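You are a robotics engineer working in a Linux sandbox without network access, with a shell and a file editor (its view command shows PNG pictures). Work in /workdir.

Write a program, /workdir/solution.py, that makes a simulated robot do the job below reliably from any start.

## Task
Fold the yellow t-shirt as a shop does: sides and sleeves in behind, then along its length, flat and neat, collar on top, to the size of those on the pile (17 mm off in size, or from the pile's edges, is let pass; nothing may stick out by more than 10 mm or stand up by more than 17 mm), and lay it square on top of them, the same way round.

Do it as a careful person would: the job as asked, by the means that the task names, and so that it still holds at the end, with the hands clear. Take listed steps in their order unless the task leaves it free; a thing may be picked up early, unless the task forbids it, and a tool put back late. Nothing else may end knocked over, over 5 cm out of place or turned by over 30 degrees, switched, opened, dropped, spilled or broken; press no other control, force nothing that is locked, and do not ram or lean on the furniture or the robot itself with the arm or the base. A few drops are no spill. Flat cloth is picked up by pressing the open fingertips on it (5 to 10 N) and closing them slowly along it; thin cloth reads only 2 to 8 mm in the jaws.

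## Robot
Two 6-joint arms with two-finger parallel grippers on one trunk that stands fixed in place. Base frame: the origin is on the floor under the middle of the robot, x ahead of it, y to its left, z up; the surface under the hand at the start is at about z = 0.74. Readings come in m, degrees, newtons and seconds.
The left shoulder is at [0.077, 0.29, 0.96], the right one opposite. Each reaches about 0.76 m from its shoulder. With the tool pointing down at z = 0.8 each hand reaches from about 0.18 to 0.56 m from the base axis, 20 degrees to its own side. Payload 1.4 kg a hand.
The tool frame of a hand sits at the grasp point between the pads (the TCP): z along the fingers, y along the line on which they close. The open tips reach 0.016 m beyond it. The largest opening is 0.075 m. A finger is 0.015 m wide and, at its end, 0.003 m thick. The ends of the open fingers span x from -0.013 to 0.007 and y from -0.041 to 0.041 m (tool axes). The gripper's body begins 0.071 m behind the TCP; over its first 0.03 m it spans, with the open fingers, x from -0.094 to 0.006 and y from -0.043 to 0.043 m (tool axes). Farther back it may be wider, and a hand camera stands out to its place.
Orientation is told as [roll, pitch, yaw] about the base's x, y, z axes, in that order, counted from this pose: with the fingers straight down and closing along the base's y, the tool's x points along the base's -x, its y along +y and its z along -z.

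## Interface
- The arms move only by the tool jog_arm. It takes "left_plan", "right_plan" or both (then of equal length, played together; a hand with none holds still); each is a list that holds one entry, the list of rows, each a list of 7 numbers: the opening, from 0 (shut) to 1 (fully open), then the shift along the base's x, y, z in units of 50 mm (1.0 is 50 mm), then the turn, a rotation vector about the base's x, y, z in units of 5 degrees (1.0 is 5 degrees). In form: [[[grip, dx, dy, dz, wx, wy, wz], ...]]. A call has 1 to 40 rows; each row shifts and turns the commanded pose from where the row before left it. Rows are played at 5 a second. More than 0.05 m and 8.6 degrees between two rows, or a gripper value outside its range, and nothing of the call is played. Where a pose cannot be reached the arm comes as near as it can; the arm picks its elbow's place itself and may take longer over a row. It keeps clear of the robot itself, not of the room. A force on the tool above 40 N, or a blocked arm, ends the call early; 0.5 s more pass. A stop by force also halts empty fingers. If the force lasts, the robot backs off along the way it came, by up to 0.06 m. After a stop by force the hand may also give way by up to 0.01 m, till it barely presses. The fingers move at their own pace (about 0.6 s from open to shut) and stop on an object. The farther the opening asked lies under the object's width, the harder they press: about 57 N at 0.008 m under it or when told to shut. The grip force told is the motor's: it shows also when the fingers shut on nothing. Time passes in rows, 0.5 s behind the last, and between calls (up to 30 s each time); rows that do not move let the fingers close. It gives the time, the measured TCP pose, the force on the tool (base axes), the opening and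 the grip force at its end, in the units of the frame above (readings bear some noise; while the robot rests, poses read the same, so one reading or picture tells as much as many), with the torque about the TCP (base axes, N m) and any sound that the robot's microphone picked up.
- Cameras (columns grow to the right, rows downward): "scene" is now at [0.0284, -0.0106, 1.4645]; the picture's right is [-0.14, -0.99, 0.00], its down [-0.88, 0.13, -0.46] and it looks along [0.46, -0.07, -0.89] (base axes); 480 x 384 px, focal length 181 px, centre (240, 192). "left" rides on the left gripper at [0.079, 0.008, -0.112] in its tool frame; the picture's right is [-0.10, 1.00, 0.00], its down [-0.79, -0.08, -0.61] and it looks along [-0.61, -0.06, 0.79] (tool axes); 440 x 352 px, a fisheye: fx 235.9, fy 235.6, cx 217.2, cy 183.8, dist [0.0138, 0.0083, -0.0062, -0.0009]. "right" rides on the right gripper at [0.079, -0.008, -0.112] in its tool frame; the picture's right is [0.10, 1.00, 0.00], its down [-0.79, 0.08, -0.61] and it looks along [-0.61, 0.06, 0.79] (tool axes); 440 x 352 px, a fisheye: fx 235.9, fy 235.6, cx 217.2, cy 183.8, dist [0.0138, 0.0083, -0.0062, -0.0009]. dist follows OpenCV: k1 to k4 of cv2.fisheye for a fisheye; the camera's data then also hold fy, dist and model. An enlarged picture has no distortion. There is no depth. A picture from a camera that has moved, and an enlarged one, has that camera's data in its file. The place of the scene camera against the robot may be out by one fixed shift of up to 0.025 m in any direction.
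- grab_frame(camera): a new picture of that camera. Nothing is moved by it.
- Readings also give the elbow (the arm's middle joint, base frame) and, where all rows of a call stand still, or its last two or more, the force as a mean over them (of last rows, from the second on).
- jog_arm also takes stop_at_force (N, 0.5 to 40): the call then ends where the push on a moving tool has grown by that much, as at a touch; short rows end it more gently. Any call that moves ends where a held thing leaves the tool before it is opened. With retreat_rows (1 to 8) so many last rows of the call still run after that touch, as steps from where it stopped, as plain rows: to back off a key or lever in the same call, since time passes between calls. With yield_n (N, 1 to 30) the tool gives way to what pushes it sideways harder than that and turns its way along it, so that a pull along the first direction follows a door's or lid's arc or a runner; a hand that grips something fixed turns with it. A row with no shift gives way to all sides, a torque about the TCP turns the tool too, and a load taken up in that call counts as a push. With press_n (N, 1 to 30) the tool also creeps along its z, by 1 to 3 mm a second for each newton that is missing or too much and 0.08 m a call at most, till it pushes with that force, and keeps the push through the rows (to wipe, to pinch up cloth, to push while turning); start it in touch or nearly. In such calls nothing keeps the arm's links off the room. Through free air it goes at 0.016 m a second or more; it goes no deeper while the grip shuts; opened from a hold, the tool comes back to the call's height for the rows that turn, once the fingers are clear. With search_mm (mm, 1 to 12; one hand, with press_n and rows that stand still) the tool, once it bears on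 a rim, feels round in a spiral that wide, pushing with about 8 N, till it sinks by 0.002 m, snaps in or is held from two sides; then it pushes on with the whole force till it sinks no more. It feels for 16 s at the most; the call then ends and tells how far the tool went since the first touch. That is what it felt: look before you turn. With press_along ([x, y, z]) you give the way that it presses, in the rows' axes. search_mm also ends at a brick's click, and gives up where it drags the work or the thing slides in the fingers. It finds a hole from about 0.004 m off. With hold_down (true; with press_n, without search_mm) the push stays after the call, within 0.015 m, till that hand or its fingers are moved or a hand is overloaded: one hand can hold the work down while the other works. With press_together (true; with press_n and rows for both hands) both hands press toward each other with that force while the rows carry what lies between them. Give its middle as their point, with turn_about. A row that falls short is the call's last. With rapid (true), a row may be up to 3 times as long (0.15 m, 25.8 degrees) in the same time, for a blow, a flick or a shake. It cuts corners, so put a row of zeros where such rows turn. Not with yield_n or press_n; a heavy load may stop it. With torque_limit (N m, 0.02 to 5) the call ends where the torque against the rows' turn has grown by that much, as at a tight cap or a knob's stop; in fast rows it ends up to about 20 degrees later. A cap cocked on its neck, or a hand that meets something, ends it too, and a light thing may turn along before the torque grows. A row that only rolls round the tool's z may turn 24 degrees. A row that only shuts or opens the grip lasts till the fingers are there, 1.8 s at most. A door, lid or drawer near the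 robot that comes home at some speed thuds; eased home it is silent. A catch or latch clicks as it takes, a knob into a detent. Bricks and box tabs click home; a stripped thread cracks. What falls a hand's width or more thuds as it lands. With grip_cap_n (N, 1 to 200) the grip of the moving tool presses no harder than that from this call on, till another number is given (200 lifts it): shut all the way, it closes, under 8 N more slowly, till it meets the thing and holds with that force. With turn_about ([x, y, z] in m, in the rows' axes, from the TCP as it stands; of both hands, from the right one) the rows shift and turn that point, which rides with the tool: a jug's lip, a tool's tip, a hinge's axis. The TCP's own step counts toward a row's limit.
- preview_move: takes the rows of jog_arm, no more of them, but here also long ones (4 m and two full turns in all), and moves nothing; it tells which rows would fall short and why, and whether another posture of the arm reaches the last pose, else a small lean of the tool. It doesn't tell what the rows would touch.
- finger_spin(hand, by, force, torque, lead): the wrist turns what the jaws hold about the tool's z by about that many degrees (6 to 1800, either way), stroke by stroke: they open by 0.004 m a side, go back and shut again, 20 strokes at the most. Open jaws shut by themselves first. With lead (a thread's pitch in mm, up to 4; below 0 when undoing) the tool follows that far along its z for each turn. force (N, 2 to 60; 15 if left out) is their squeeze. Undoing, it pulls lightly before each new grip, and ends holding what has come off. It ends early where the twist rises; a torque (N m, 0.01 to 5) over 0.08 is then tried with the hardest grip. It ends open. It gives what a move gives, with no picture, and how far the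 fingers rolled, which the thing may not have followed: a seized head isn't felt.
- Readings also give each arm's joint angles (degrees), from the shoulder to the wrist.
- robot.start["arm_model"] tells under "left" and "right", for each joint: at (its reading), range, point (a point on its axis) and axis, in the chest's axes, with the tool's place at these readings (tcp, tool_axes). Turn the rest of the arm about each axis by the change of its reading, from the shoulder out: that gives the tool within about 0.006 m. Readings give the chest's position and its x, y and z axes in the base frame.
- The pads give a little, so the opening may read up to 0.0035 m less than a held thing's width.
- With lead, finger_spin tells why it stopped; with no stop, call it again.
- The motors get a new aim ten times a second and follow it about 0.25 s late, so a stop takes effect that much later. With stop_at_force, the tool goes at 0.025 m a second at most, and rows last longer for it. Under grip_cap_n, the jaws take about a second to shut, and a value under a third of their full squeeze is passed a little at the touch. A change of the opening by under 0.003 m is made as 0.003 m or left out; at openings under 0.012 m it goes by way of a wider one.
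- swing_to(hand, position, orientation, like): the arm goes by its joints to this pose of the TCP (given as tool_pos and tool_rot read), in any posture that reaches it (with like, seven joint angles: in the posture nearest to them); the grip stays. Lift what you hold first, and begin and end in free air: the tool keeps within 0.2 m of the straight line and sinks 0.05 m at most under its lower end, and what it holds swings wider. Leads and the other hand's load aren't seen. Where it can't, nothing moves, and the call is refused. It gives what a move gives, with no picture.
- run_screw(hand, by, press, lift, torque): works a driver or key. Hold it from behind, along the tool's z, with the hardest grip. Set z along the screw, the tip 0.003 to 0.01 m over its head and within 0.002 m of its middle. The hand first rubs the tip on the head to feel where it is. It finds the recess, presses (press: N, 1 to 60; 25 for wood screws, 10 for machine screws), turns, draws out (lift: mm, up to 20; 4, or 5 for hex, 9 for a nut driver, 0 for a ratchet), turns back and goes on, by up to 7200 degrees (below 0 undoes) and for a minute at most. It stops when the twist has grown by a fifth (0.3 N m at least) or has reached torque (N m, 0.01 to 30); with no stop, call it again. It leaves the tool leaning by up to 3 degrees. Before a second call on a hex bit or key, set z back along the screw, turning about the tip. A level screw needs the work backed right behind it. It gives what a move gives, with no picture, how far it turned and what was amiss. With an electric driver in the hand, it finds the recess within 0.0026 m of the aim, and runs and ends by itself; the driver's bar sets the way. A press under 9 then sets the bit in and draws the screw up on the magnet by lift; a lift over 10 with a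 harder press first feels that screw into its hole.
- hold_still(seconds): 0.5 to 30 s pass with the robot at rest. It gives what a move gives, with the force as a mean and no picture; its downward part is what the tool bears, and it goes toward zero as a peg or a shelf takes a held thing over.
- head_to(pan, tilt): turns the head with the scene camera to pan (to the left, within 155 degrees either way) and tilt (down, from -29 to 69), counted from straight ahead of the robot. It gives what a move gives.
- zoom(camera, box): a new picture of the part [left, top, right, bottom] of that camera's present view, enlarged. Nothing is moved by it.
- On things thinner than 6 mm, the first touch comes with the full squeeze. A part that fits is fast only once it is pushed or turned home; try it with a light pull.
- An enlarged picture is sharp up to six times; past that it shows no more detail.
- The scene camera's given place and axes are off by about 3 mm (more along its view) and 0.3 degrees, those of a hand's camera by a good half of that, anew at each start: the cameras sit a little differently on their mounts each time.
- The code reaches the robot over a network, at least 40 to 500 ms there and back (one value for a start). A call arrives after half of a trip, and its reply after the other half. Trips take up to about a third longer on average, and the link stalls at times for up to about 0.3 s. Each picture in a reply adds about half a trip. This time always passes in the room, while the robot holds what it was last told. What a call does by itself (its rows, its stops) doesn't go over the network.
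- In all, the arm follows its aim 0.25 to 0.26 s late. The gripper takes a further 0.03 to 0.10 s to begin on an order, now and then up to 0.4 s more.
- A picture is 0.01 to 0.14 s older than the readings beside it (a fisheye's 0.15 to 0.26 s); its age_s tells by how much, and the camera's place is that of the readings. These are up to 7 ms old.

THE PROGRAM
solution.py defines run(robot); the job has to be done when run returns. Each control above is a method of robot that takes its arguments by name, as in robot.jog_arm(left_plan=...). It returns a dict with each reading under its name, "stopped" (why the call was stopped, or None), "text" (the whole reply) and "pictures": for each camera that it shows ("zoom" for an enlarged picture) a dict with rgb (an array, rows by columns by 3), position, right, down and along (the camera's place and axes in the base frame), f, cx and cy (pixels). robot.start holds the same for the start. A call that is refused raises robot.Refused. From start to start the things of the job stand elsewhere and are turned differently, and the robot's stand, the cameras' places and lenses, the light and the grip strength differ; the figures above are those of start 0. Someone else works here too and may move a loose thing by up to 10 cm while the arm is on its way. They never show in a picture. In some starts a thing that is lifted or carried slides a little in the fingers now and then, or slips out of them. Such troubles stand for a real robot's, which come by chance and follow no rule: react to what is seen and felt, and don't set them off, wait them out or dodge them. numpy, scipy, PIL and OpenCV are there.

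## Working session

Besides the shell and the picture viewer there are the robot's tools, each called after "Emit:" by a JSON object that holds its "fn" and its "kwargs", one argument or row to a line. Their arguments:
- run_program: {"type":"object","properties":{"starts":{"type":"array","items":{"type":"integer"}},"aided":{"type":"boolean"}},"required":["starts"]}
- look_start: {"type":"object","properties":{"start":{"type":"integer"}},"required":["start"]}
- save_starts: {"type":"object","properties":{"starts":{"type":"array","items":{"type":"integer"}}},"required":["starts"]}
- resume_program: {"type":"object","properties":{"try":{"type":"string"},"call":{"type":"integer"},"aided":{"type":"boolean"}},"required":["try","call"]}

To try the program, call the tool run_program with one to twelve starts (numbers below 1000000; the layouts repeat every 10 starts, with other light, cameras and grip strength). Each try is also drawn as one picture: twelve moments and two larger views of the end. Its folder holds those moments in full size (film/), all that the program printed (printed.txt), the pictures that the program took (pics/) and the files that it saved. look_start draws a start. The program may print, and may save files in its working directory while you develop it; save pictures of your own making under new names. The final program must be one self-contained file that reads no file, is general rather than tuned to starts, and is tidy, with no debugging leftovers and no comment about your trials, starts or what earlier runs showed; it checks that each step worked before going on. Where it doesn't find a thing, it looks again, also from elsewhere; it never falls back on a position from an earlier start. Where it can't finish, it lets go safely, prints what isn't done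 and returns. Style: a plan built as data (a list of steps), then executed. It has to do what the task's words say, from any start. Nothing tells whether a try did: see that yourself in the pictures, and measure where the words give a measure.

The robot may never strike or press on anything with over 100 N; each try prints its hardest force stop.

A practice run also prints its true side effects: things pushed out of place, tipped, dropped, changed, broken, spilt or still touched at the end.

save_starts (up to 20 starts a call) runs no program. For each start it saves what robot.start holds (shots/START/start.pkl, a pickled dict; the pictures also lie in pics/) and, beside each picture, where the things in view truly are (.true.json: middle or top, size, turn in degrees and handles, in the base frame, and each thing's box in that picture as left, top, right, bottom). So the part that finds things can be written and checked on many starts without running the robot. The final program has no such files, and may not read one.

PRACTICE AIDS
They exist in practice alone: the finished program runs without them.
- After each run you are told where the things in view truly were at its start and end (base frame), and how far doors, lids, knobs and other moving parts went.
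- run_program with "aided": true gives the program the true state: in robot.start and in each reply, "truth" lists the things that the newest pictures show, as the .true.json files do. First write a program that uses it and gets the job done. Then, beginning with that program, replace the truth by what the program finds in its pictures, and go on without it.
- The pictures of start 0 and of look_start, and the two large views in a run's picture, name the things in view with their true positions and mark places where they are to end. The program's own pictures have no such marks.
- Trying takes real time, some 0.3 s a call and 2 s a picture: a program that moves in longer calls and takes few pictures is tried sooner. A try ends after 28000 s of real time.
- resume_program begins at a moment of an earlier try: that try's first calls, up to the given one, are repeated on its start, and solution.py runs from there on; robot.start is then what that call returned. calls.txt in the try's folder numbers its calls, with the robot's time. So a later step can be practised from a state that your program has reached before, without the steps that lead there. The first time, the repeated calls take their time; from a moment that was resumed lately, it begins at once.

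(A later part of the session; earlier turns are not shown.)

```bash
cd /workdir; python dev/fitview.py c=4 s=1.2 w=.3 h=.3 m=0 'runs/041*/state_11.pkl'; for n in runs/041*; do echo $n $(grep -h "TRUTH [578]\|TRUTH 11" $n/log.txt | sed 's/.*lateral=\([-0-9]*\) along=\([-0-9]*\).*top=\([0-9.]*\) .*/(\1 \2 \3)/') $(grep -ho "cuffs=.*\]\]" $n/log.txt); done; python dev/alongs.py 'runs/041*'; grep -h "beyond" runs/041*/log.txt | awk '{gsub(/[\[\]]/," "); print $4}' | sort -n | tail -4 | tr '\n' ' ';  grep -h "IGNORED\|PRINT" runs/041*/log.txt | sort | uniq -c; grep "##\|plan\|pile m\|shirt m" runs/041_start1109/log.txt | cut -c1-150 | sed -n '5,80p'
```

```text
(1083, 1440, 3)
runs/041_start1100 (19 -422 0.771) (1 17 0.776) (0 17 0.774) (5 13 0.824) cuffs=[[-8.9, -35.7], [23.1, 82.4]]
runs/041_start1101 (112 -408 0.773) (5 7 0.781) (5 8 0.776) (7 5 0.825) cuffs=[[3.6, -33.5], [-4.7, 29.1]]
runs/041_start1102 (54 -418 0.776) (-15 11 0.775) (-14 11 0.775) (-6 1 0.822) cuffs=[[-14.1, -62.0], [-7.0, 68.8]]
runs/041_start1103 (-23 -423 0.773) (-6 15 0.774) (-7 14 0.773) (-6 9 0.823) cuffs=[[-3.6, -16.9], [24.2, 36.0]]
runs/041_start1104 (-13 -425 0.774) (-3 10 0.78) (-3 9 0.779) (6 3 0.824) cuffs=[[1.9, -51.8], [4.9, 45.1]]
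runs/041_start1105 (81 -416 0.771) (7 -14 0.783) (7 -14 0.782) (5 4 0.822) cuffs=[[4.6, -43.2], [0.4, 41.8]]
runs/041_start1106 (97 -408 0.777) (1 2 0.781) (1 3 0.777) (6 -2 0.823) cuffs=[[-19.8, -65.9], [-9.2, 42.6]]
runs/041_start1107 (-22 -422 0.775) (0 13 0.783) (-1 12 0.781) (3 11 0.826) cuffs=[[-26.2, -17.7], [28.3, 64.3]]
runs/041_start1108 (-27 -424 0.776) (-25 18 0.784) (-26 18 0.783) (-22 15 0.823) cuffs=[[17.4, -40.3], [-5.0, 71.8]]
runs/041_start1109 (-32 -421 0.772) (-0 10 0.777) (-1 11 0.777) (-1 4 0.823) cuffs=[[-15.0, -34.3], [19.2, 14.0]]
runs/041_start1116 (122 -402 0.774) (11 4 0.775) (11 4 0.774) (18 -10 0.823) cuffs=[[-22.7, -43.3], [0.1, 57.4]]
runs/041_start1117 (140 -399 0.773) (3 14 0.777) (1 14 0.775) (5 13 0.823) cuffs=[[-13.3, -48.7], [-2.0, 76.1]]
041 1100 L0 219 far 122 max 134 near -39 gn0 -113 gslide 0 | fnear -110 ffar 94 | true near -106 neck 98 hem 84
041 1101 L0 223 far 127 max 135 near -43 gn0 -113 gslide 0 | fnear -109 ffar 100 | true near -106 neck 96 hem 91
041 1102 L0 221 far 117 max 125 near -8 gn0 -113 gslide -1 | fnear -114 ffar 92 | true near -112 neck 89 hem 86
041 1103 L0 219 far 123 max 137 near 12 gn0 -114 gslide -6 | fnear -105 ffar 100 | true near -98 neck 107 hem 98
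041 1104 L0 222 far 115 max 123 near -46 gn0 -113 gslide -11 | fnear -109 ffar 98 | true near -100 neck 106 hem 102
041 1105 L0 225 far 118 max 129 near -50 gn0 -113 gslide -4 | fnear -115 ffar 90 | true near -108 neck 90 hem 86
041 1106 L0 217 far 124 max 133 near -12 gn0 -113 gslide 1 | fnear -110 ffar 97 | true near -105 neck 90 hem 93
041 1107 L0 217 far 117 max 128 near -37 gn0 -113 gslide -7 | fnear -110 ffar 90 | true near -103 neck 100 hem 89
041 1108 L0 223 far 121 max 128 near -51 gn0 -113 gslide -6 | fnear -114 ffar 93 | true near -102 neck 98 hem 87
041 1109 L0 218 far 117 max 128 near -45 gn0 -113 gslide -8 | fnear -109 ffar 97 | true near -102 neck 101 hem 96
041 1116 L0 220 far 120 max 130 near -38 gn0 -114 gslide -1 | fnear -113 ffar 99 | true near -110 neck 85 hem 96
041 1117 L0 217 far 120 max 139 near -51 gn0 -113 gslide 0 | fnear -111 ffar 93 | true near -111 neck 95 hem 82
[ 220.1  120.1  130.8  -34.  -113.    -3.6 -110.8   95.3 -105.2   96.2   91.2] 
 [ 2.5  3.4  4.7 19.3  0.4  3.7  2.5  3.5  4.3  6.5  6. ]
fnear sd 2.5 far:3.5 max:4.3 near:18.3 both 9.3
ffar sd 3.5 far:3.6 max:5.0 near:18.5 both 9.5
fmid sd 2.8 far:3.3 max:4.5 near:18.3 both 9.3
0.4 0.5 0.7 1.7    16 shirt m=[542.1  76.4] h=49.6 ax=49.6  W=333 L=452 res=9.8 out=30.7 in=-51.5 top 0.771
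   24 shirt m=[484.1  82.6] h=94.1 ax=94.1  W=333 L=452 res=6.3 out=15.7 in=-37.2 top 0.766
## 2 smooth the shirt
   32 shirt m=[486.1  95.5] h=97.2 ax=97.2  W=333 L=452 res=1.6 out=2.9 in=-6.7 top 0.749
## 3 fold the near side in
   43 shirt m=[474.6  90.8] h=97.5 ax=97.5 left=[81.8 94.6] W=255 L=448 res=1.3 out=3.3 in=-5.2 top 0.769
## 4 draw the shirt nearer
   51 shirt m=[353.8  70.6] h=92.3 ax=92.3 left=[87.1 91.2] W=256 L=448 res=1.0 out=2.9 in=-4.1 top 0.763
## 5 fold the far side in
   62 shirt m=[364.6  70.4] h=91.2 ax=91.1 left=[85.3 94.3] right=[85.4 96. ] W=181 L=443 res=0.8 out=2.9 in=-4.7 top 0.772
## 6 turn the collar towards the robot
   70 shirt m=[472.9  15.1] h=178.4 ax=178.8 left=[81.6 91.6] right=[88.2 91.9] W=177 L=446 res=1.3 out=4.4 in=-16.7 top 0.77
## 7 fold the shoulders over to the hem
   81 shirt m=[605.7  14.8] h=-0.4 ax=-2.2 left=[96.  97.1] right=[66.2 94.6] end=[235.  233.6] W=186 L=218 res=1.3 out=9.5 in=-6.4 top 0.777
## 8 make room for the pile
   89 shirt m=[692.5  11.6] h=10.0 ax=8.6 left=[91.3 99.2] right=[64.3 94.5] end=[233.8 233.4] W=186 L=218 res=1.5 out=8.0 in=-7.0 top 0.777
## 9 push the pile in front of the shirt
   91 pile m=[ 518.  -442.8] h=27.3 ax=27.4 left=[76.1 82.6] right=[92.9 97.9] end=[229.6 229.7] W=178 L=222 res=1.7 out=3.3 in=-9.0 top 0.777
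   91 plan way=206 bend=-0.9 from [ 518.  -442.8   27.4] to [ 440.2 -252.5   17. ] goal [402.  -49.6  10. ]
   97 pile m=[ 438.6 -266.6] h=20.4 ax=20.5 left=[74.  86.4] right=[84.1 95.1] end=[230.5 228.5] W=177 L=222 res=1.4 out=3.2 in=-8.0 top 0.777
   99 pile m=[ 438.8 -266.6] h=20.0 ax=20.4 left=[71.  85.6] right=[88.  95.8] end=[229.6 229.3] W=177 L=223 res=1.4 out=2.6 in=-8.3 top 0.777
   99 plan way=220 bend=-1.2 from [ 438.8 -266.6   20.4] to [390.6 -52.4   4.9] goal [402.  -49.6  10. ]
  106 pile m=[383.6 -61.3] h=9.4 ax=8.6 left=[76. 86.] right=[74.3 96.1] end=[234.8 226.7] W=176 L=221 res=1.4 out=6.4 in=-8.1 top 0.777
## 10 line the shirt up with the pile
  114 shirt m=[677.3  -9.1] h=10.3 ax=8.2 left=[97.7 99.5] right=[62.4 96.1] end=[236.8 231.6] W=188 L=218 res=1.5 out=10.2 in=-6.3 top 0.774
## 11 pull the shirt onto the pile
  116 pile m=[383.7 -61.3] h=9.0 ax=8.6 left=[73.5 87. ] right=[76.2 95.3] end=[233.7 227.2] W=176 L=222 res=1.3 out=6.0 in=-7.9 top 0.774
  118 shirt m=[677.3  -9.2] h=10.4 ax=8.2 left=[ 99.9 100.2] right=[60.9 95.1] end=[237.3 231.5] W=188 L=218 res=1.5 out=10.9 in=-6.2 top 0.774
  130 shirt m=[385.2 -63.2] h=7.8 ax=9.1 left=[70.2 99.1] right=[88.  97.3] end=[231.8 235.5] W=189 L=218 res=1.3 out=3.7 in=-6.8 top 0.823
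## 12 push the pile back into its place
  132 pile m=[385.  -63.2] h=7.5 ax=9.3 left=[ 68.4 101.3] right=[88.7 95.3] end=[231.8 236.2] W=189 L=218 res=1.3 out=4.2 in=-5.8 top 0.823
  132 plan way=-202 bend=-0.8 from [385.  -63.2   9.3] to [ 434.3 -258.6   19.1] goal [ 518.  -442.8   27.4]
  138 pile m=[ 448.2 -248.9] h=20.2 ax=24.6 left=[ 54.8 106.4] right=[106.3  92.6] end=[228.7 240.7] W=191 L=217 res=2.0 out=5.1 in=-17.1 top 0.823
  140 pile m=[ 448.2 -249.1] h=20.4 ax=24.6 left=[ 54.7 104.9] right=[105.9  94.1] end=[229.2 240.5] W=191 L=217 res=2.0 out=5.4 in=-17.5 top 0.823
  140 plan way=-205 bend=0.2 from [ 448.2 -249.1   24.6] to [ 529.6 -437.4   22.2] goal [ 518.  -442.8   27.4]
  146 pile m=[ 543.2 -426.5] h=22.3 ax=28.4 left=[ 44.2 110.9] right=[117.3  92. ] end=[226.6 243.2] W=195 L=217 res=2.5 out=5.8 in=-22.0 top 0.823
  148 pile m=[ 543.5 -426.3] h=24.3 ax=28.5 left=[ 52.7 104.6] right=[108.8  98. ] end=[229.5 239.2] W=194 L=218 res=2.6 out=5.4 in=-24.7 top 0.823
  148 plan way=136 bend=-3.7 from [ 543.5 -426.3   28.5] to [ 510.8 -295.8   -0.4] goal [ 518.  -442.8   27.4]
  154 pile m=[ 514.  -309.1] h=3.4 ax=3.6 left=[80.3 96.9] right=[85.5 99.9] end=[233.6 233.8] W=191 L=218 res=1.5 out=5.7 in=-6.7 top 0.823
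  156 pile m=[ 514.2 -309.1] h=3.0 ax=3.6 left=[77.5 97.7] right=[87.8 99. ] end=[232.9 234.5] W=190 L=218 res=1.5 out=5.4 in=-6.4 top 0.823
  156 plan way=-27 bend=3.7 from [ 514.2 -309.1    3.6] to [ 514.5 -336.    -2.1] goal [ 518.  -442.8   27.4]
  162 pile m=[ 516.2 -331.8] h=0.1 ax=-0.2 left=[83.  97.1] right=[81.  99.6] end=[234.4 233.6] W=190 L=218 res=1.6 out=5.8 in=-6.4 top 0.823
  164 pile m=[ 516.1 -331.8] h=0.3 ax=-0.2 left=[85. 97.] right=[79.6 99.4] end=[235.1 233.8] W=190 L=218 res=1.6 out=6.4 in=-6.7 top 0.823
  164 plan way=-111 bend=-0.5 from [ 516.1 -331.8   -0.2] to [ 518.6 -443.1    2.8] goal [ 518.  -442.8   27.4]
  170 pile m=[ 531.2 -432.5] h=3.4 ax=7.9 left=[ 61.6 110.6] right=[107.7  88.6] end=[226.3 241.6] W=193 L=218 res=2.2 out=5.3 in=-12.5 top 0.823
  172 pile m=[ 531.2 -432.4] h=4.9 ax=8.1 left=[ 66.3 106.6] right=[101.   92.8] end=[228.8 239.4] W=193 L=218 res=2.2 out=5.6 in=-14.1 top 0.823
  172 plan way=37 bend=3.7 from [ 531.2 -432.4    8.1] to [ 523.4 -396.1   16. ] goal [ 518.  -442.8   27.4]
  178 pile m=[ 526.5 -404.7] h=7.7 ax=12.8 left=[ 54.4 112.7] right=[106.1  87.9] end=[227.2 242.4] W=193 L=217 res=2.1 out=5.8 in=-14.3 top 0.823
  180 pile m=[ 526.7 -404.7] h=9.0 ax=12.8 left=[ 60.5 108. ] right=[101.2  92.1] end=[228.8 239.7] W=192 L=218 res=2.1 out=6.1 in=-16.6 top 0.823
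  180 plan way=186 bend=0.6 from [ 526.7 -404.7   12.8] to [ 475.4 -226.4   19.3] goal [ 518.  -442.8   27.4]
  186 pile m=[ 473.2 -247.4] h=18.0 ax=23.0 left=[ 54.  109.9] right=[109.1  88.9] end=[226.8 241.6] W=192 L=218 res=2.0 out=4.8 in=-16.6 top 0.823
  188 pile m=[ 473.2 -247.5] h=19.6 ax=23.0 left=[ 61.3 104.7] right=[101.   93.7] end=[229.6 238.7] W=191 L=218 res=2.0 out=4.8 in=-18.4 top 0.823
  188 plan way=-94 bend=3.7 from [ 473.2 -247.5   23. ] to [ 494.2 -338.3    3.1] goal [ 518.  -442.8   27.4]
  194 pile m=[ 499.  -332.1] h=7.2 ax=8.3 left=[72.2 97.9] right=[ 91.5 100. ] end=[232.2 235.5] W=191 L=218 res=1.5 out=5.2 in=-5.9 top 0.823
  196 pile m=[ 498.9 -332.2] h=8.0 ax=8.6 left=[73.8 97.4] right=[ 86.9 100.8] end=[233.5 234.4] W=191 L=218 res=1.5 out=5.9 in=-6.5 top 0.823
  196 plan way=-112 bend=-2.5 from [ 498.9 -332.2    8.6] to [ 530.6 -438.9   24.4] goal [ 518.  -442.8   27.4]
  202 pile m=[ 538.9 -430.3] h=21.2 ax=26.0 left=[ 50.5 107.5] right=[110.   95.6] end=[228.5 240.8] W=195 L=217 res=2.4 out=5.3 in=-21.1 top 0.823
```

View /workdir/dev/m.png

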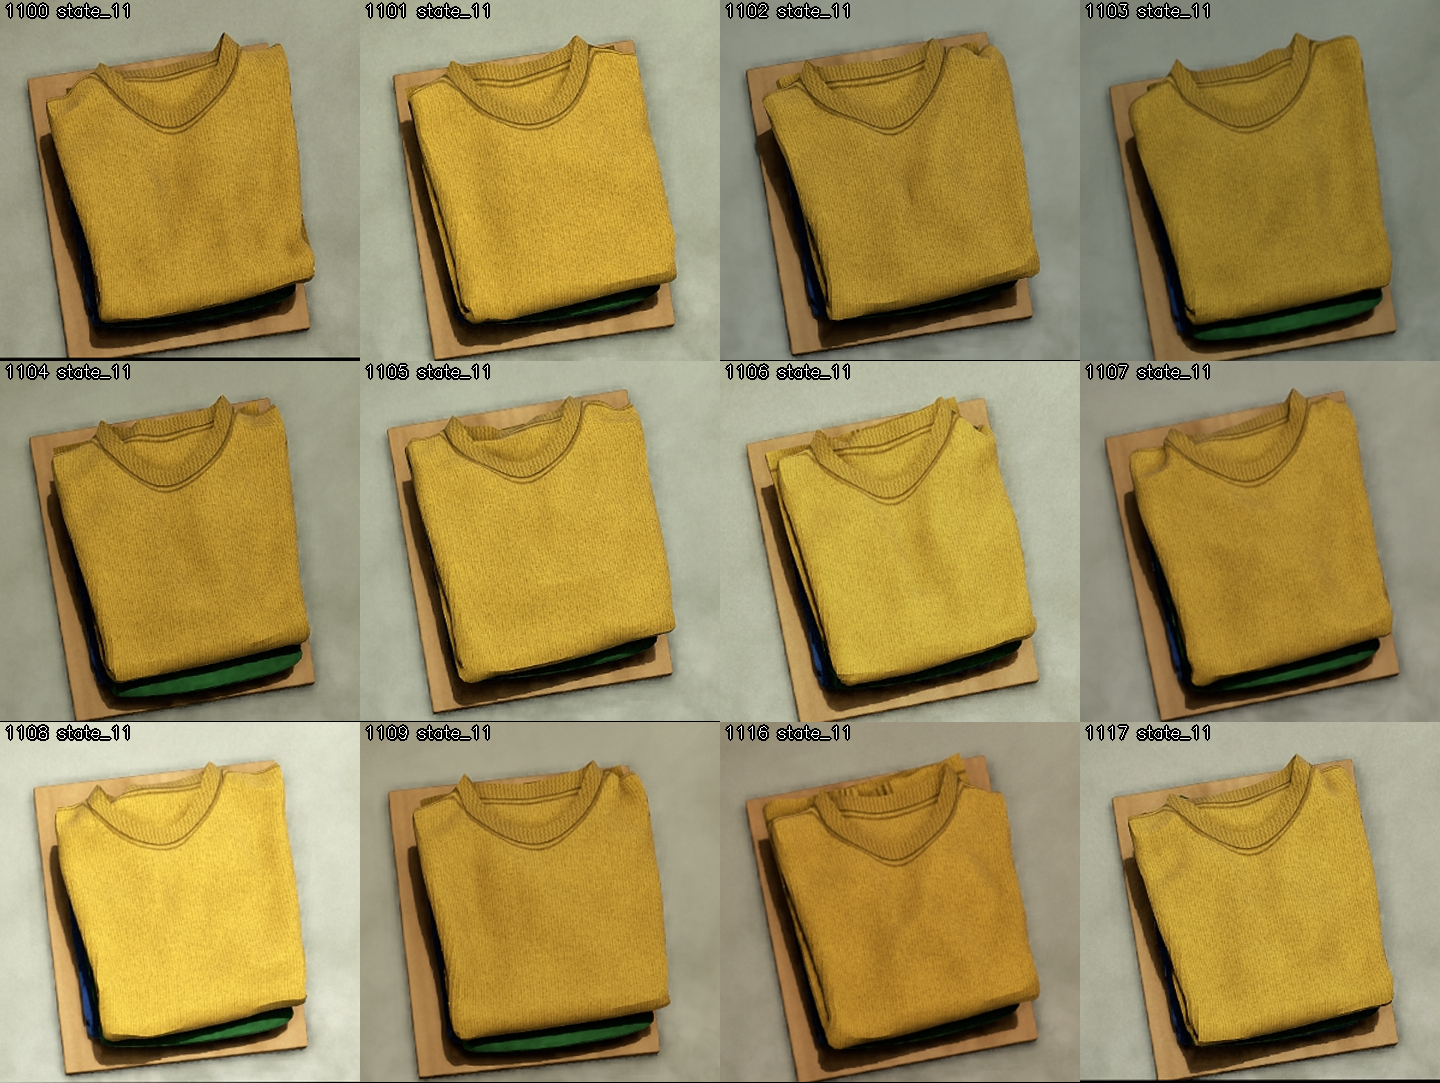

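```bash
cd /workdir; ls; wc -l dev/parts/*.py; cat solution.py
```

```text
dev
pics
runs
shots
solution.py
start0
   44 dev/parts/a_head.py
  167 dev/parts/b_arm.py
  223 dev/parts/c_see.py
   87 dev/parts/d_cal.py
  118 dev/parts/e_body.py
  463 dev/parts/f_job.py
 1102 total
import sys; sys.path.insert(0,'/workdir/dev')
from devrun import *
def run(robot):
    job,px=begin(robot);n=number()
    K.update(end_arc=.72,end_in=.012*(n%2))
    steps(job,px,0,13,go_on=True)
```

```bash
cd /workdir; cat dev/parts/a_head.py dev/parts/b_arm.py
```

```text
"""Fold the yellow t-shirt as a shop does and lay it square on the pile.

Lengths are in metres and angles in degrees, unless a name says otherwise. Headings count from
straight ahead to the left. On a shirt, u runs from the hem to the collar and v to the left of that.
"""
from contextlib import suppress
from dataclasses import dataclass, field, replace
from itertools import product
from typing import Callable, NamedTuple

import cv2
import numpy as np
from scipy.ndimage import map_coordinates
from scipy.optimize import brentq, least_squares
from scipy.spatial.transform import Rotation

TABLE = 0.74
HANDS = {"left": 1, "right": -1}


class Trouble(Exception):
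    """A step did not go as it should."""


def unit(heading):
    return np.array([np.cos(np.radians(heading)), np.sin(np.radians(heading))])


def heading_of(vector):
    return float(np.degrees(np.arctan2(vector[1], vector[0])))


def wrapped(angle):
    return (angle + 180) % 360 - 180


def turn(axis, radians):
    """Rotation matrix about the x, y or z axis."""
    c, s = np.cos(radians), np.sin(radians)
    return np.array({"x": [[1, 0, 0], [0, c, -s], [0, s, c]],
                     "y": [[c, 0, s], [0, 1, 0], [-s, 0, c]],
                     "z": [[c, -s, 0], [s, c, 0], [0, 0, 1]]}[axis])


# ---------------------------------------------------------------------------------------------
# The arms

UPPER_ARM = 0.264
FOREARM = np.array([0.245, 0.0, 0.06])
WRIST = 0.074
TIP_TO_WRIST = np.array([0.044, 0.0, 0.1824])
TIP_TO_TCP = np.array([0.0, 0.0, 0.016])
EASY_STRETCH = 0.506                                    # shoulder to wrist, elbow still bent
EASY_WRIST = np.radians(-7)
EASY_TWIST = np.radians(112)
JOINT_STIFFNESS = np.array([80, 80, 80, 10, 10, 10.0])  # N m per radian
JOINT_FRICTION = np.radians([0.2, 0.85, 0.55, 0.55, 0.55, 0.45])
FULL_GAP = 0.075


class Pose(NamedTuple):
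    """The point between the fingertips, the hand's attitude, the jaw gap and the downward push.

    At yaw 0 the jaws close along y and the hand camera is on the robot's side. Pitch leans the
    wrist towards the camera, about the closing line; roll leans it along that line.
    """
    x: float
    y: float
    z: float
    yaw: float = 0.0
    pitch: float = 0.0
    roll: float = 0.0
    gap: float = 0.0
    push: float = 0.0

    @property
    def xy(self):
        return np.array(self[:2])

    @property
    def attitude(self):
        yaw, pitch, roll = np.radians(self[3:6])
        return turn("z", yaw) @ turn("x", roll) @ turn("y", -pitch)

    def but(self, **changes):
        return self._replace(**changes)

    def moved(self, shift=(0, 0), up=0.0):
        return self._replace(x=self.x + shift[0], y=self.y + shift[1], z=self.z + up)

    def towards(self, other, part):
        return Pose(*(np.array(self) * (1 - part) + np.array(other) * part))


def between(start, end, count):
    """Poses at even steps from just after start to end."""
    return [start.towards(end, (k + 1) / count) for k in range(count)]


def arc(start, end, height, count):
    """Poses along half an ellipse from just after start to end."""
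    angles = np.linspace(0, np.pi, count + 1)[1:]
    return [start.towards(end, (1 - np.cos(a)) / 2).moved(up=height * np.sin(a)) for a in angles]


class Arm:
    """Kinematics of one arm, and the pose that it was last told to take."""

    def __init__(self, name, readings):
        self.name, self.sign = name, HANDS[name]
        self.shoulder = np.array([0.06, 0.3 * self.sign, 0.96])
        self.origin = np.zeros(2)           # the robot's origin as the scene camera sees it
        self.joint_error = np.zeros(6)      # true joint angles less their readings
        self.leftover = np.zeros(6)         # the tip's shift and turn that these two do not explain
        self.restart(readings)

    @property
    def offset(self):
        return np.r_[self.origin, 0] + self.leftover[:3]

    def forward(self, q):
        """Tip, attitude and Jacobian (shift, then turn) at the joint angles q."""
        a = turn("z", q[0])
        b = a @ turn("y", q[1])
        c = b @ turn("y", q[2])
        d = c @ turn("y", q[3])
        e = d @ turn("x", q[4])
        attitude = e @ turn("z", q[5])
        points = self.shoulder + np.cumsum(
            [np.zeros(3), 0.02 * a[:, 0], UPPER_ARM * b[:, 2], c @ FOREARM, -WRIST * d[:, 2], np.zeros(3)], axis=0)
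        axes = np.array([a[:, 2], a[:, 1], a[:, 1], a[:, 1], d[:, 0], e[:, 2]])
        tip = points[-1] - attitude @ TIP_TO_WRIST
        return tip, attitude, np.vstack([np.cross(axes, tip - points).T, axes.T])

    def inverse(self, tip, attitude):
        """Joint angles for a pose, and how far it strains the arm beyond its easy reach."""
        wrist = tip + attitude @ TIP_TO_WRIST - self.shoulder
        swing = np.arctan2(wrist[1], wrist[0])
        m = turn("z", -swing) @ attitude
        pitch = np.arctan2(m[0, 2], m[2, 2])
        out = np.hypot(wrist[0], wrist[1]) - 0.02 + WRIST * np.sin(pitch)
        up = wrist[2] + WRIST * np.cos(pitch)
        stretch, fore = np.hypot(out, up), np.linalg.norm(FOREARM)
        bend = np.arccos(np.clip((stretch ** 2 - UPPER_ARM ** 2 - fore ** 2) / (2 * UPPER_ARM * fore), -1, 1))
        shoulder = np.arctan2(out, up) - np.arctan2(fore * np.sin(bend), UPPER_ARM + fore * np.cos(bend))
        elbow = bend - np.arctan2(FOREARM[0], FOREARM[2])
        q = [swing, shoulder, elbow, pitch - shoulder - elbow, -np.arcsin(m[1, 2]), np.arctan2(m[1, 0], m[1, 1])]
        return np.array(q), max(stretch - EASY_STRETCH, 0.1 * (q[3] - EASY_WRIST))

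    def reach(self, tip, attitude):
        """Joint angles for a pose; the fingers lean outwards and twist as far as it takes to reach it."""
        swing = turn("z", np.arctan2(*(tip - self.shoulder)[1::-1]))

        def leaning(lean):
            return self.inverse(tip, swing @ turn("y", -lean) @ swing.T @ attitude)

        def strain(lean):
            return leaning(lean)[1]

        for _ in range(6):
            lean = next((lean for lean in np.arange(0, 1.4, 0.05) if strain(lean) <= 0), None)
            if lean is None:
                break
            q, _ = leaning(lean and brentq(strain, lean - 0.05, lean, xtol=1e-4))
            excess = q[5] - np.clip(q[5], -EASY_TWIST, EASY_TWIST)
            if abs(excess) < 0.005:
                return q
            attitude = attitude @ turn("z", -excess)
        raise Trouble(f"the {self.name} hand cannot reach {np.round(tip, 2)}")

    def level(self, pose, limit):
        """A pose pitched on towards a limit until the arm reaches it with no other lean."""
        for pitch in np.linspace(pose.pitch, limit, 60):
            if self.inverse(np.array(pose[:3]) - self.offset, pose.but(pitch=pitch).attitude)[1] <= 0:
                break
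        return pose.but(pitch=pitch)

    def read(self, readings):
        """Tip and attitude as the motors tell them."""
        attitude = Rotation.from_euler("xyz", readings[self.name + "_tool_rot"], degrees=True).as_matrix()
        return np.array(readings[self.name + "_tool_pos"]) - attitude @ TIP_TO_TCP, attitude

    def tip(self, readings):
        """Where the tip truly is, as far as its errors are known."""
        q, _ = self.inverse(*self.read(readings))
        return self.forward(q + self.joint_error)[0] + self.offset

    def restart(self, readings):
        """Take the measured pose as the commanded one, as the robot does after a stop."""
        tip, attitude = self.read(readings)
        self.told = tip + attitude @ TIP_TO_TCP, attitude
        self.q, self.slip = self.inverse(tip, attitude)[0], np.zeros(6)
        yaw, roll, pitch = Rotation.from_matrix(attitude).as_euler("ZXY", degrees=True)
        shut = readings[self.name + "_grasp_force"] > 5
        self.pose = Pose(*self.tip(readings), yaw, -pitch, roll, 0.0 if shut else readings[self.name + "_opening"])

    def row(self, pose):
        """The jog row to a pose. It aims beyond it by what the soft joints give under friction and push."""
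        unturn = Rotation.from_rotvec(-self.leftover[3:]).as_matrix()
        q = self.reach(np.array(pose[:3]) - self.offset, unturn @ pose.attitude) - self.joint_error
        self.slip = np.clip(self.slip + (q - self.q) / np.radians(0.4), -1, 1)
        self.q, self.pose = q, pose
        give = -pose.push * self.forward(q)[2][2] / JOINT_STIFFNESS
        tip, attitude, _ = self.forward(q + JOINT_FRICTION * self.slip + give)
        tcp = tip + attitude @ TIP_TO_TCP
        spin = Rotation.from_matrix(attitude @ self.told[1].T).as_rotvec(degrees=True)
        row = np.r_[np.clip(pose.gap / FULL_GAP, 0, 1), (tcp - self.told[0]) / 0.05, spin / 5]
        self.told = tcp, attitude
        return row
```

```bash
cd /workdir; cat dev/parts/c_see.py
```

```text
# ---------------------------------------------------------------------------------------------
# Pictures

def yellow(r, g, b):
    """Above zero where a pixel shows the yellow shirt; it pales in bright light."""
    return np.minimum((0.34 + 0.0015 * np.maximum(g, 75)) * g - b, np.minimum(r - 0.92 * g, g - 0.45 * r)) - 2


def deep_yellow(r, g, b):
    """Like yellow, but strict enough to leave out the wooden board under the pile."""
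    return np.minimum(yellow(r, g, b + 0.08 * g), g - 45)


def green(r, g, b):
    """Above zero where a pixel shows the top shirt of the pile."""
    return np.minimum(0.8 * g - r, 0.8 * g - b) - 2


def pixels_of(picture, points):
    """Where points appear in a picture without distortion."""
    rays = points - picture["position"]
    depth = rays @ picture["along"]
    return np.stack([picture["cx"] + picture["f"] * (rays @ picture["right"]) / depth,
                     picture["cy"] + picture["f"] * (rays @ picture["down"]) / depth], axis=-1)


def rays_of(picture, pixels):
    """Directions in which a fisheye camera sees pixels."""
    plane = (pixels + 0.5 - [picture["cx"], picture["cy"]]) / [picture["f"], picture["fy"]]
    radius = angle = np.linalg.norm(plane, axis=1) + 1e-9
    for _ in range(5):
        angle = radius / np.polyval([*picture["dist"][::-1], 1], angle ** 2)
    local = np.column_stack([plane * (np.sin(angle) / radius)[:, None], np.cos(angle)])
    return local @ np.array([picture["right"], picture["down"], picture["along"]])


def mask_of(rgb, colour):
    score = colour(*cv2.split(cv2.GaussianBlur(rgb.astype(np.float32), (0, 0), 0.7)))
    return cv2.medianBlur((score > 0).astype(np.uint8), 5)


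def largest_patches(mask, count=1):
    """The largest connected patches of a mask, with their holes filled."""
    contours, _ = cv2.findContours(mask, cv2.RETR_EXTERNAL, cv2.CHAIN_APPROX_NONE)
    patches = np.zeros_like(mask)
    for contour in sorted(contours, key=cv2.contourArea)[-count:]:
        cv2.drawContours(patches, [contour], 0, 1, cv2.FILLED)
    return patches


def border_of(patch):
    """The points (column, row) between the pixels of a patch and those beside it."""
    across = np.argwhere(patch[:, 1:] != patch[:, :-1])[:, ::-1] + [0.5, 0]
    down = np.argwhere(patch[1:] != patch[:-1])[:, ::-1] + [0, 0.5]
    return np.vstack([across, down])


class Outline:
    """The largest patch of a colour in a scene picture, seen from above on a level plane."""

    def __init__(self, picture, colour, low, high, level, cell):
        self.low, self.level, self.cell, self.colour = np.array(low), level, cell, colour
        x, y = np.meshgrid(np.arange(low[0], high[0], cell), np.arange(low[1], high[1], cell))
        pixels = (pixels_of(picture, np.dstack([x, y, np.full_like(x, level)])) - 0.5).astype(np.float32)
        self.rgb = cv2.remap(picture["rgb"], pixels, None, cv2.INTER_LINEAR)
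        self.mask = mask_of(self.rgb, colour)
        self.patch = largest_patches(self.mask)
        self.area = self.patch.sum() * cell ** 2
        self.points = self.low + cell * border_of(self.patch)
        inside, outside = (cv2.distanceTransform(m, cv2.DIST_L2, cv2.DIST_MASK_PRECISE)
                           for m in (self.patch, 1 - self.patch))
        self.field = cell * (outside - inside + self.patch - 0.5)

    def distance(self, points):
        """How far points lie outside the patch."""
        return map_coordinates(self.field, ((points - self.low) / self.cell).T[::-1], order=1, mode="nearest")

    def area_beyond(self, other):
        """How much of the colour, in any patch, lies well outside another outline."""
        spots = self.low + self.cell * np.argwhere(self.mask)[:, ::-1]
        return np.sum(other.distance(spots) > 0.006) * self.cell ** 2

    def inset(self, point, heading, depth):
        """A point moved along a heading so that the edge lies that deep ahead of it."""
        ways = np.arange(-0.02, depth + 0.03, 0.0005)
        beyond = np.flatnonzero(self.distance(point + ways[:, None] * unit(heading)) > 0)
        return point + (ways[beyond[0]] - depth) * unit(heading) if len(beyond) else point


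# ---------------------------------------------------------------------------------------------
# The shirts

HALF_PATTERN = np.array([(0, 0.1665), (0.264, 0.167), (0.2485, 0.205), (0.338, 0.26), (0.346, 0.255), (0.409, 0.141),
                         (0.441, 0.064), (0.452, 0.053), (0.439, 0.033), (0.4345, 0.0)])
PATTERN = np.vstack([HALF_PATTERN, HALF_PATTERN[-2::-1] * [1, -1]])
BODY_HALF, SHOULDER, COLLAR = 0.1665, 0.43, 0.452
MIDDLE = COLLAR / 2


def outside_polygon(polygon, points):
    """How far points lie outside a polygon."""
    edges = np.roll(polygon, -1, axis=0) - polygon
    rays = points[:, None] - polygon
    along = np.clip((rays * edges).sum(2) / (edges * edges).sum(1), 0, 1)
    distance = np.linalg.norm(rays - along[..., None] * edges, axis=2).min(1)
    spans = (rays[..., 1] < 0) != (rays[..., 1] < edges[:, 1])
    before = (rays[..., 1] * edges[:, 0] - rays[..., 0] * edges[:, 1]) * edges[:, 1] > 0
    return np.where((spans & before).sum(1) % 2, -distance, distance)


def best_fit(misses, guess):
    """The values near a guess that make most misses small; large misses count less and less."""
    for scale in np.geomspace(0.02, 0.002, 12):
        miss = misses(guess)
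        slope = np.array([misses(guess + step) - miss for step in 1e-4 * np.eye(len(guess))]) / 1e-4
        trusted = slope / (1 + (miss / scale) ** 2)
        guess = guess - np.linalg.solve(trusted @ slope.T + 0.2 * np.eye(len(guess)), trusted @ miss)
    return guess


@dataclass
class Shirt:
    """Where a shirt lies, and where its creases are.

    The creases "left" and "right" hold their distance from the middle line at the hem and at the
    shoulder; the crease "end" holds its u at the left and at the right. The hem lies at the u by
    which the cloth has crept together.
    """
    centre: np.ndarray
    heading: float
    creases: dict = field(default_factory=dict)
    outline: Outline = None
    hem: float = 0.0

    def at(self, u, v):
        return self.centre + (u - MIDDLE) * unit(self.heading) + v * unit(self.heading + 90)

    def local(self, points):
        return (points - self.centre) @ np.array([unit(self.heading), unit(self.heading + 90)]).T + [MIDDLE, 0]

    def half_width(self, side, u):
        hem, shoulder = self.creases.get(side, (BODY_HALF, BODY_HALF))
        return hem + (shoulder - hem) * u / SHOULDER

    def end(self, v):
        left, right = self.creases.get("end", (self.hem, self.hem))
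        return (left + right) / 2 + (left - right) * v / 0.19

    def across(self, u):
        """The v of the middle between the two side creases."""
        return (self.half_width("left", u) - self.half_width("right", u)) / 2 if len(self.creases) > 1 else 0.0

    @property
    def axis(self):
        """The heading of the line midway between the sides."""
        return self.heading + heading_of([SHOULDER, self.across(SHOULDER) - self.across(0)])

    @property
    def length(self):
        return COLLAR - self.end(0)

    @property
    def width(self):
        return sum(self.half_width(side, COLLAR - self.length / 2) for side in HANDS)

    @property
    def middle(self):
        u = COLLAR - self.length / 2
        return self.at(u, self.across(u))

    def distance(self, points):
        """How far points lie outside the shirt as it should look with these creases."""
        local = self.local(points)
        u, v = local.T
        distances = [outside_polygon(PATTERN, local), self.end(v) - u]
        distances += [sign * v - self.half_width(side, u) for side, sign in HANDS.items() if side in self.creases]
        return np.max(distances, axis=0)

    def samples(self):
        """Points of the shirt, one for each square centimetre."""
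        grid = self.centre + np.mgrid[-0.36:0.36:0.01, -0.36:0.36:0.01].reshape(2, -1).T
        return grid[self.distance(grid) < 0]

    def misfit(self):
        """How far the outline that was seen lies from the one that these creases give, on average."""
        return np.abs(self.distance(self.outline.points)).mean()

    def placed(self, outline, span):
        """This shirt, laid roughly on an outline and turned by up to span degrees."""
        u, v = self.local(self.samples()).mean(0)
        weight = outline.low + outline.cell * np.argwhere(outline.patch).mean(0)[::-1]
        points = outline.points[::max(1, len(outline.points) // 100)]
        shirts = [replace(self, heading=self.heading + twist) for twist in range(-span, span + 1, 5)]
        shirts = [replace(shirt, centre=shirt.centre + weight - shirt.at(u, v)) for shirt in shirts]
        return min(shirts, key=lambda shirt: np.abs(shirt.distance(points)).mean())

    def fitted(self, outline, camera=None):
        """This shirt, moved onto an outline. With the camera's place, also how much higher that truly is."""
        points = outline.points[::max(1, len(outline.points) // 300)]

        def shirt(x):
            return Shirt(x[:2], 100 * x[2], dict(zip(self.creases, x[5:].reshape(-1, 2))), outline, x[4] if self.creases else 0.0)

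        def misses(x):
            seen = points if camera is None else points + (points - camera[:2]) * x[3] / (camera[2] - outline.level)
            return np.r_[shirt(x).distance(seen), 0.2 * (x - guess)[4:]]

        guess = np.r_[self.centre, self.heading / 100, 0, self.hem, np.ravel(list(self.creases.values()))]
        best = best_fit(misses, guess)
        return shirt(best), best[3]

    def followed(self, outline, heading):
        """This shirt, moved as a whole onto the half of an outline that lies towards a heading."""
        points = outline.points[(outline.points - self.middle) @ unit(heading) > 0.025]
        if len(points) < 200:
            raise Trouble("too little of the shirt is to be seen")

        def shirt(x):
            return replace(self, centre=x[:2], heading=100 * x[2], outline=outline)

        return shirt(best_fit(lambda x: shirt(x).distance(points[::5]), np.r_[self.centre, self.heading / 100]))
```

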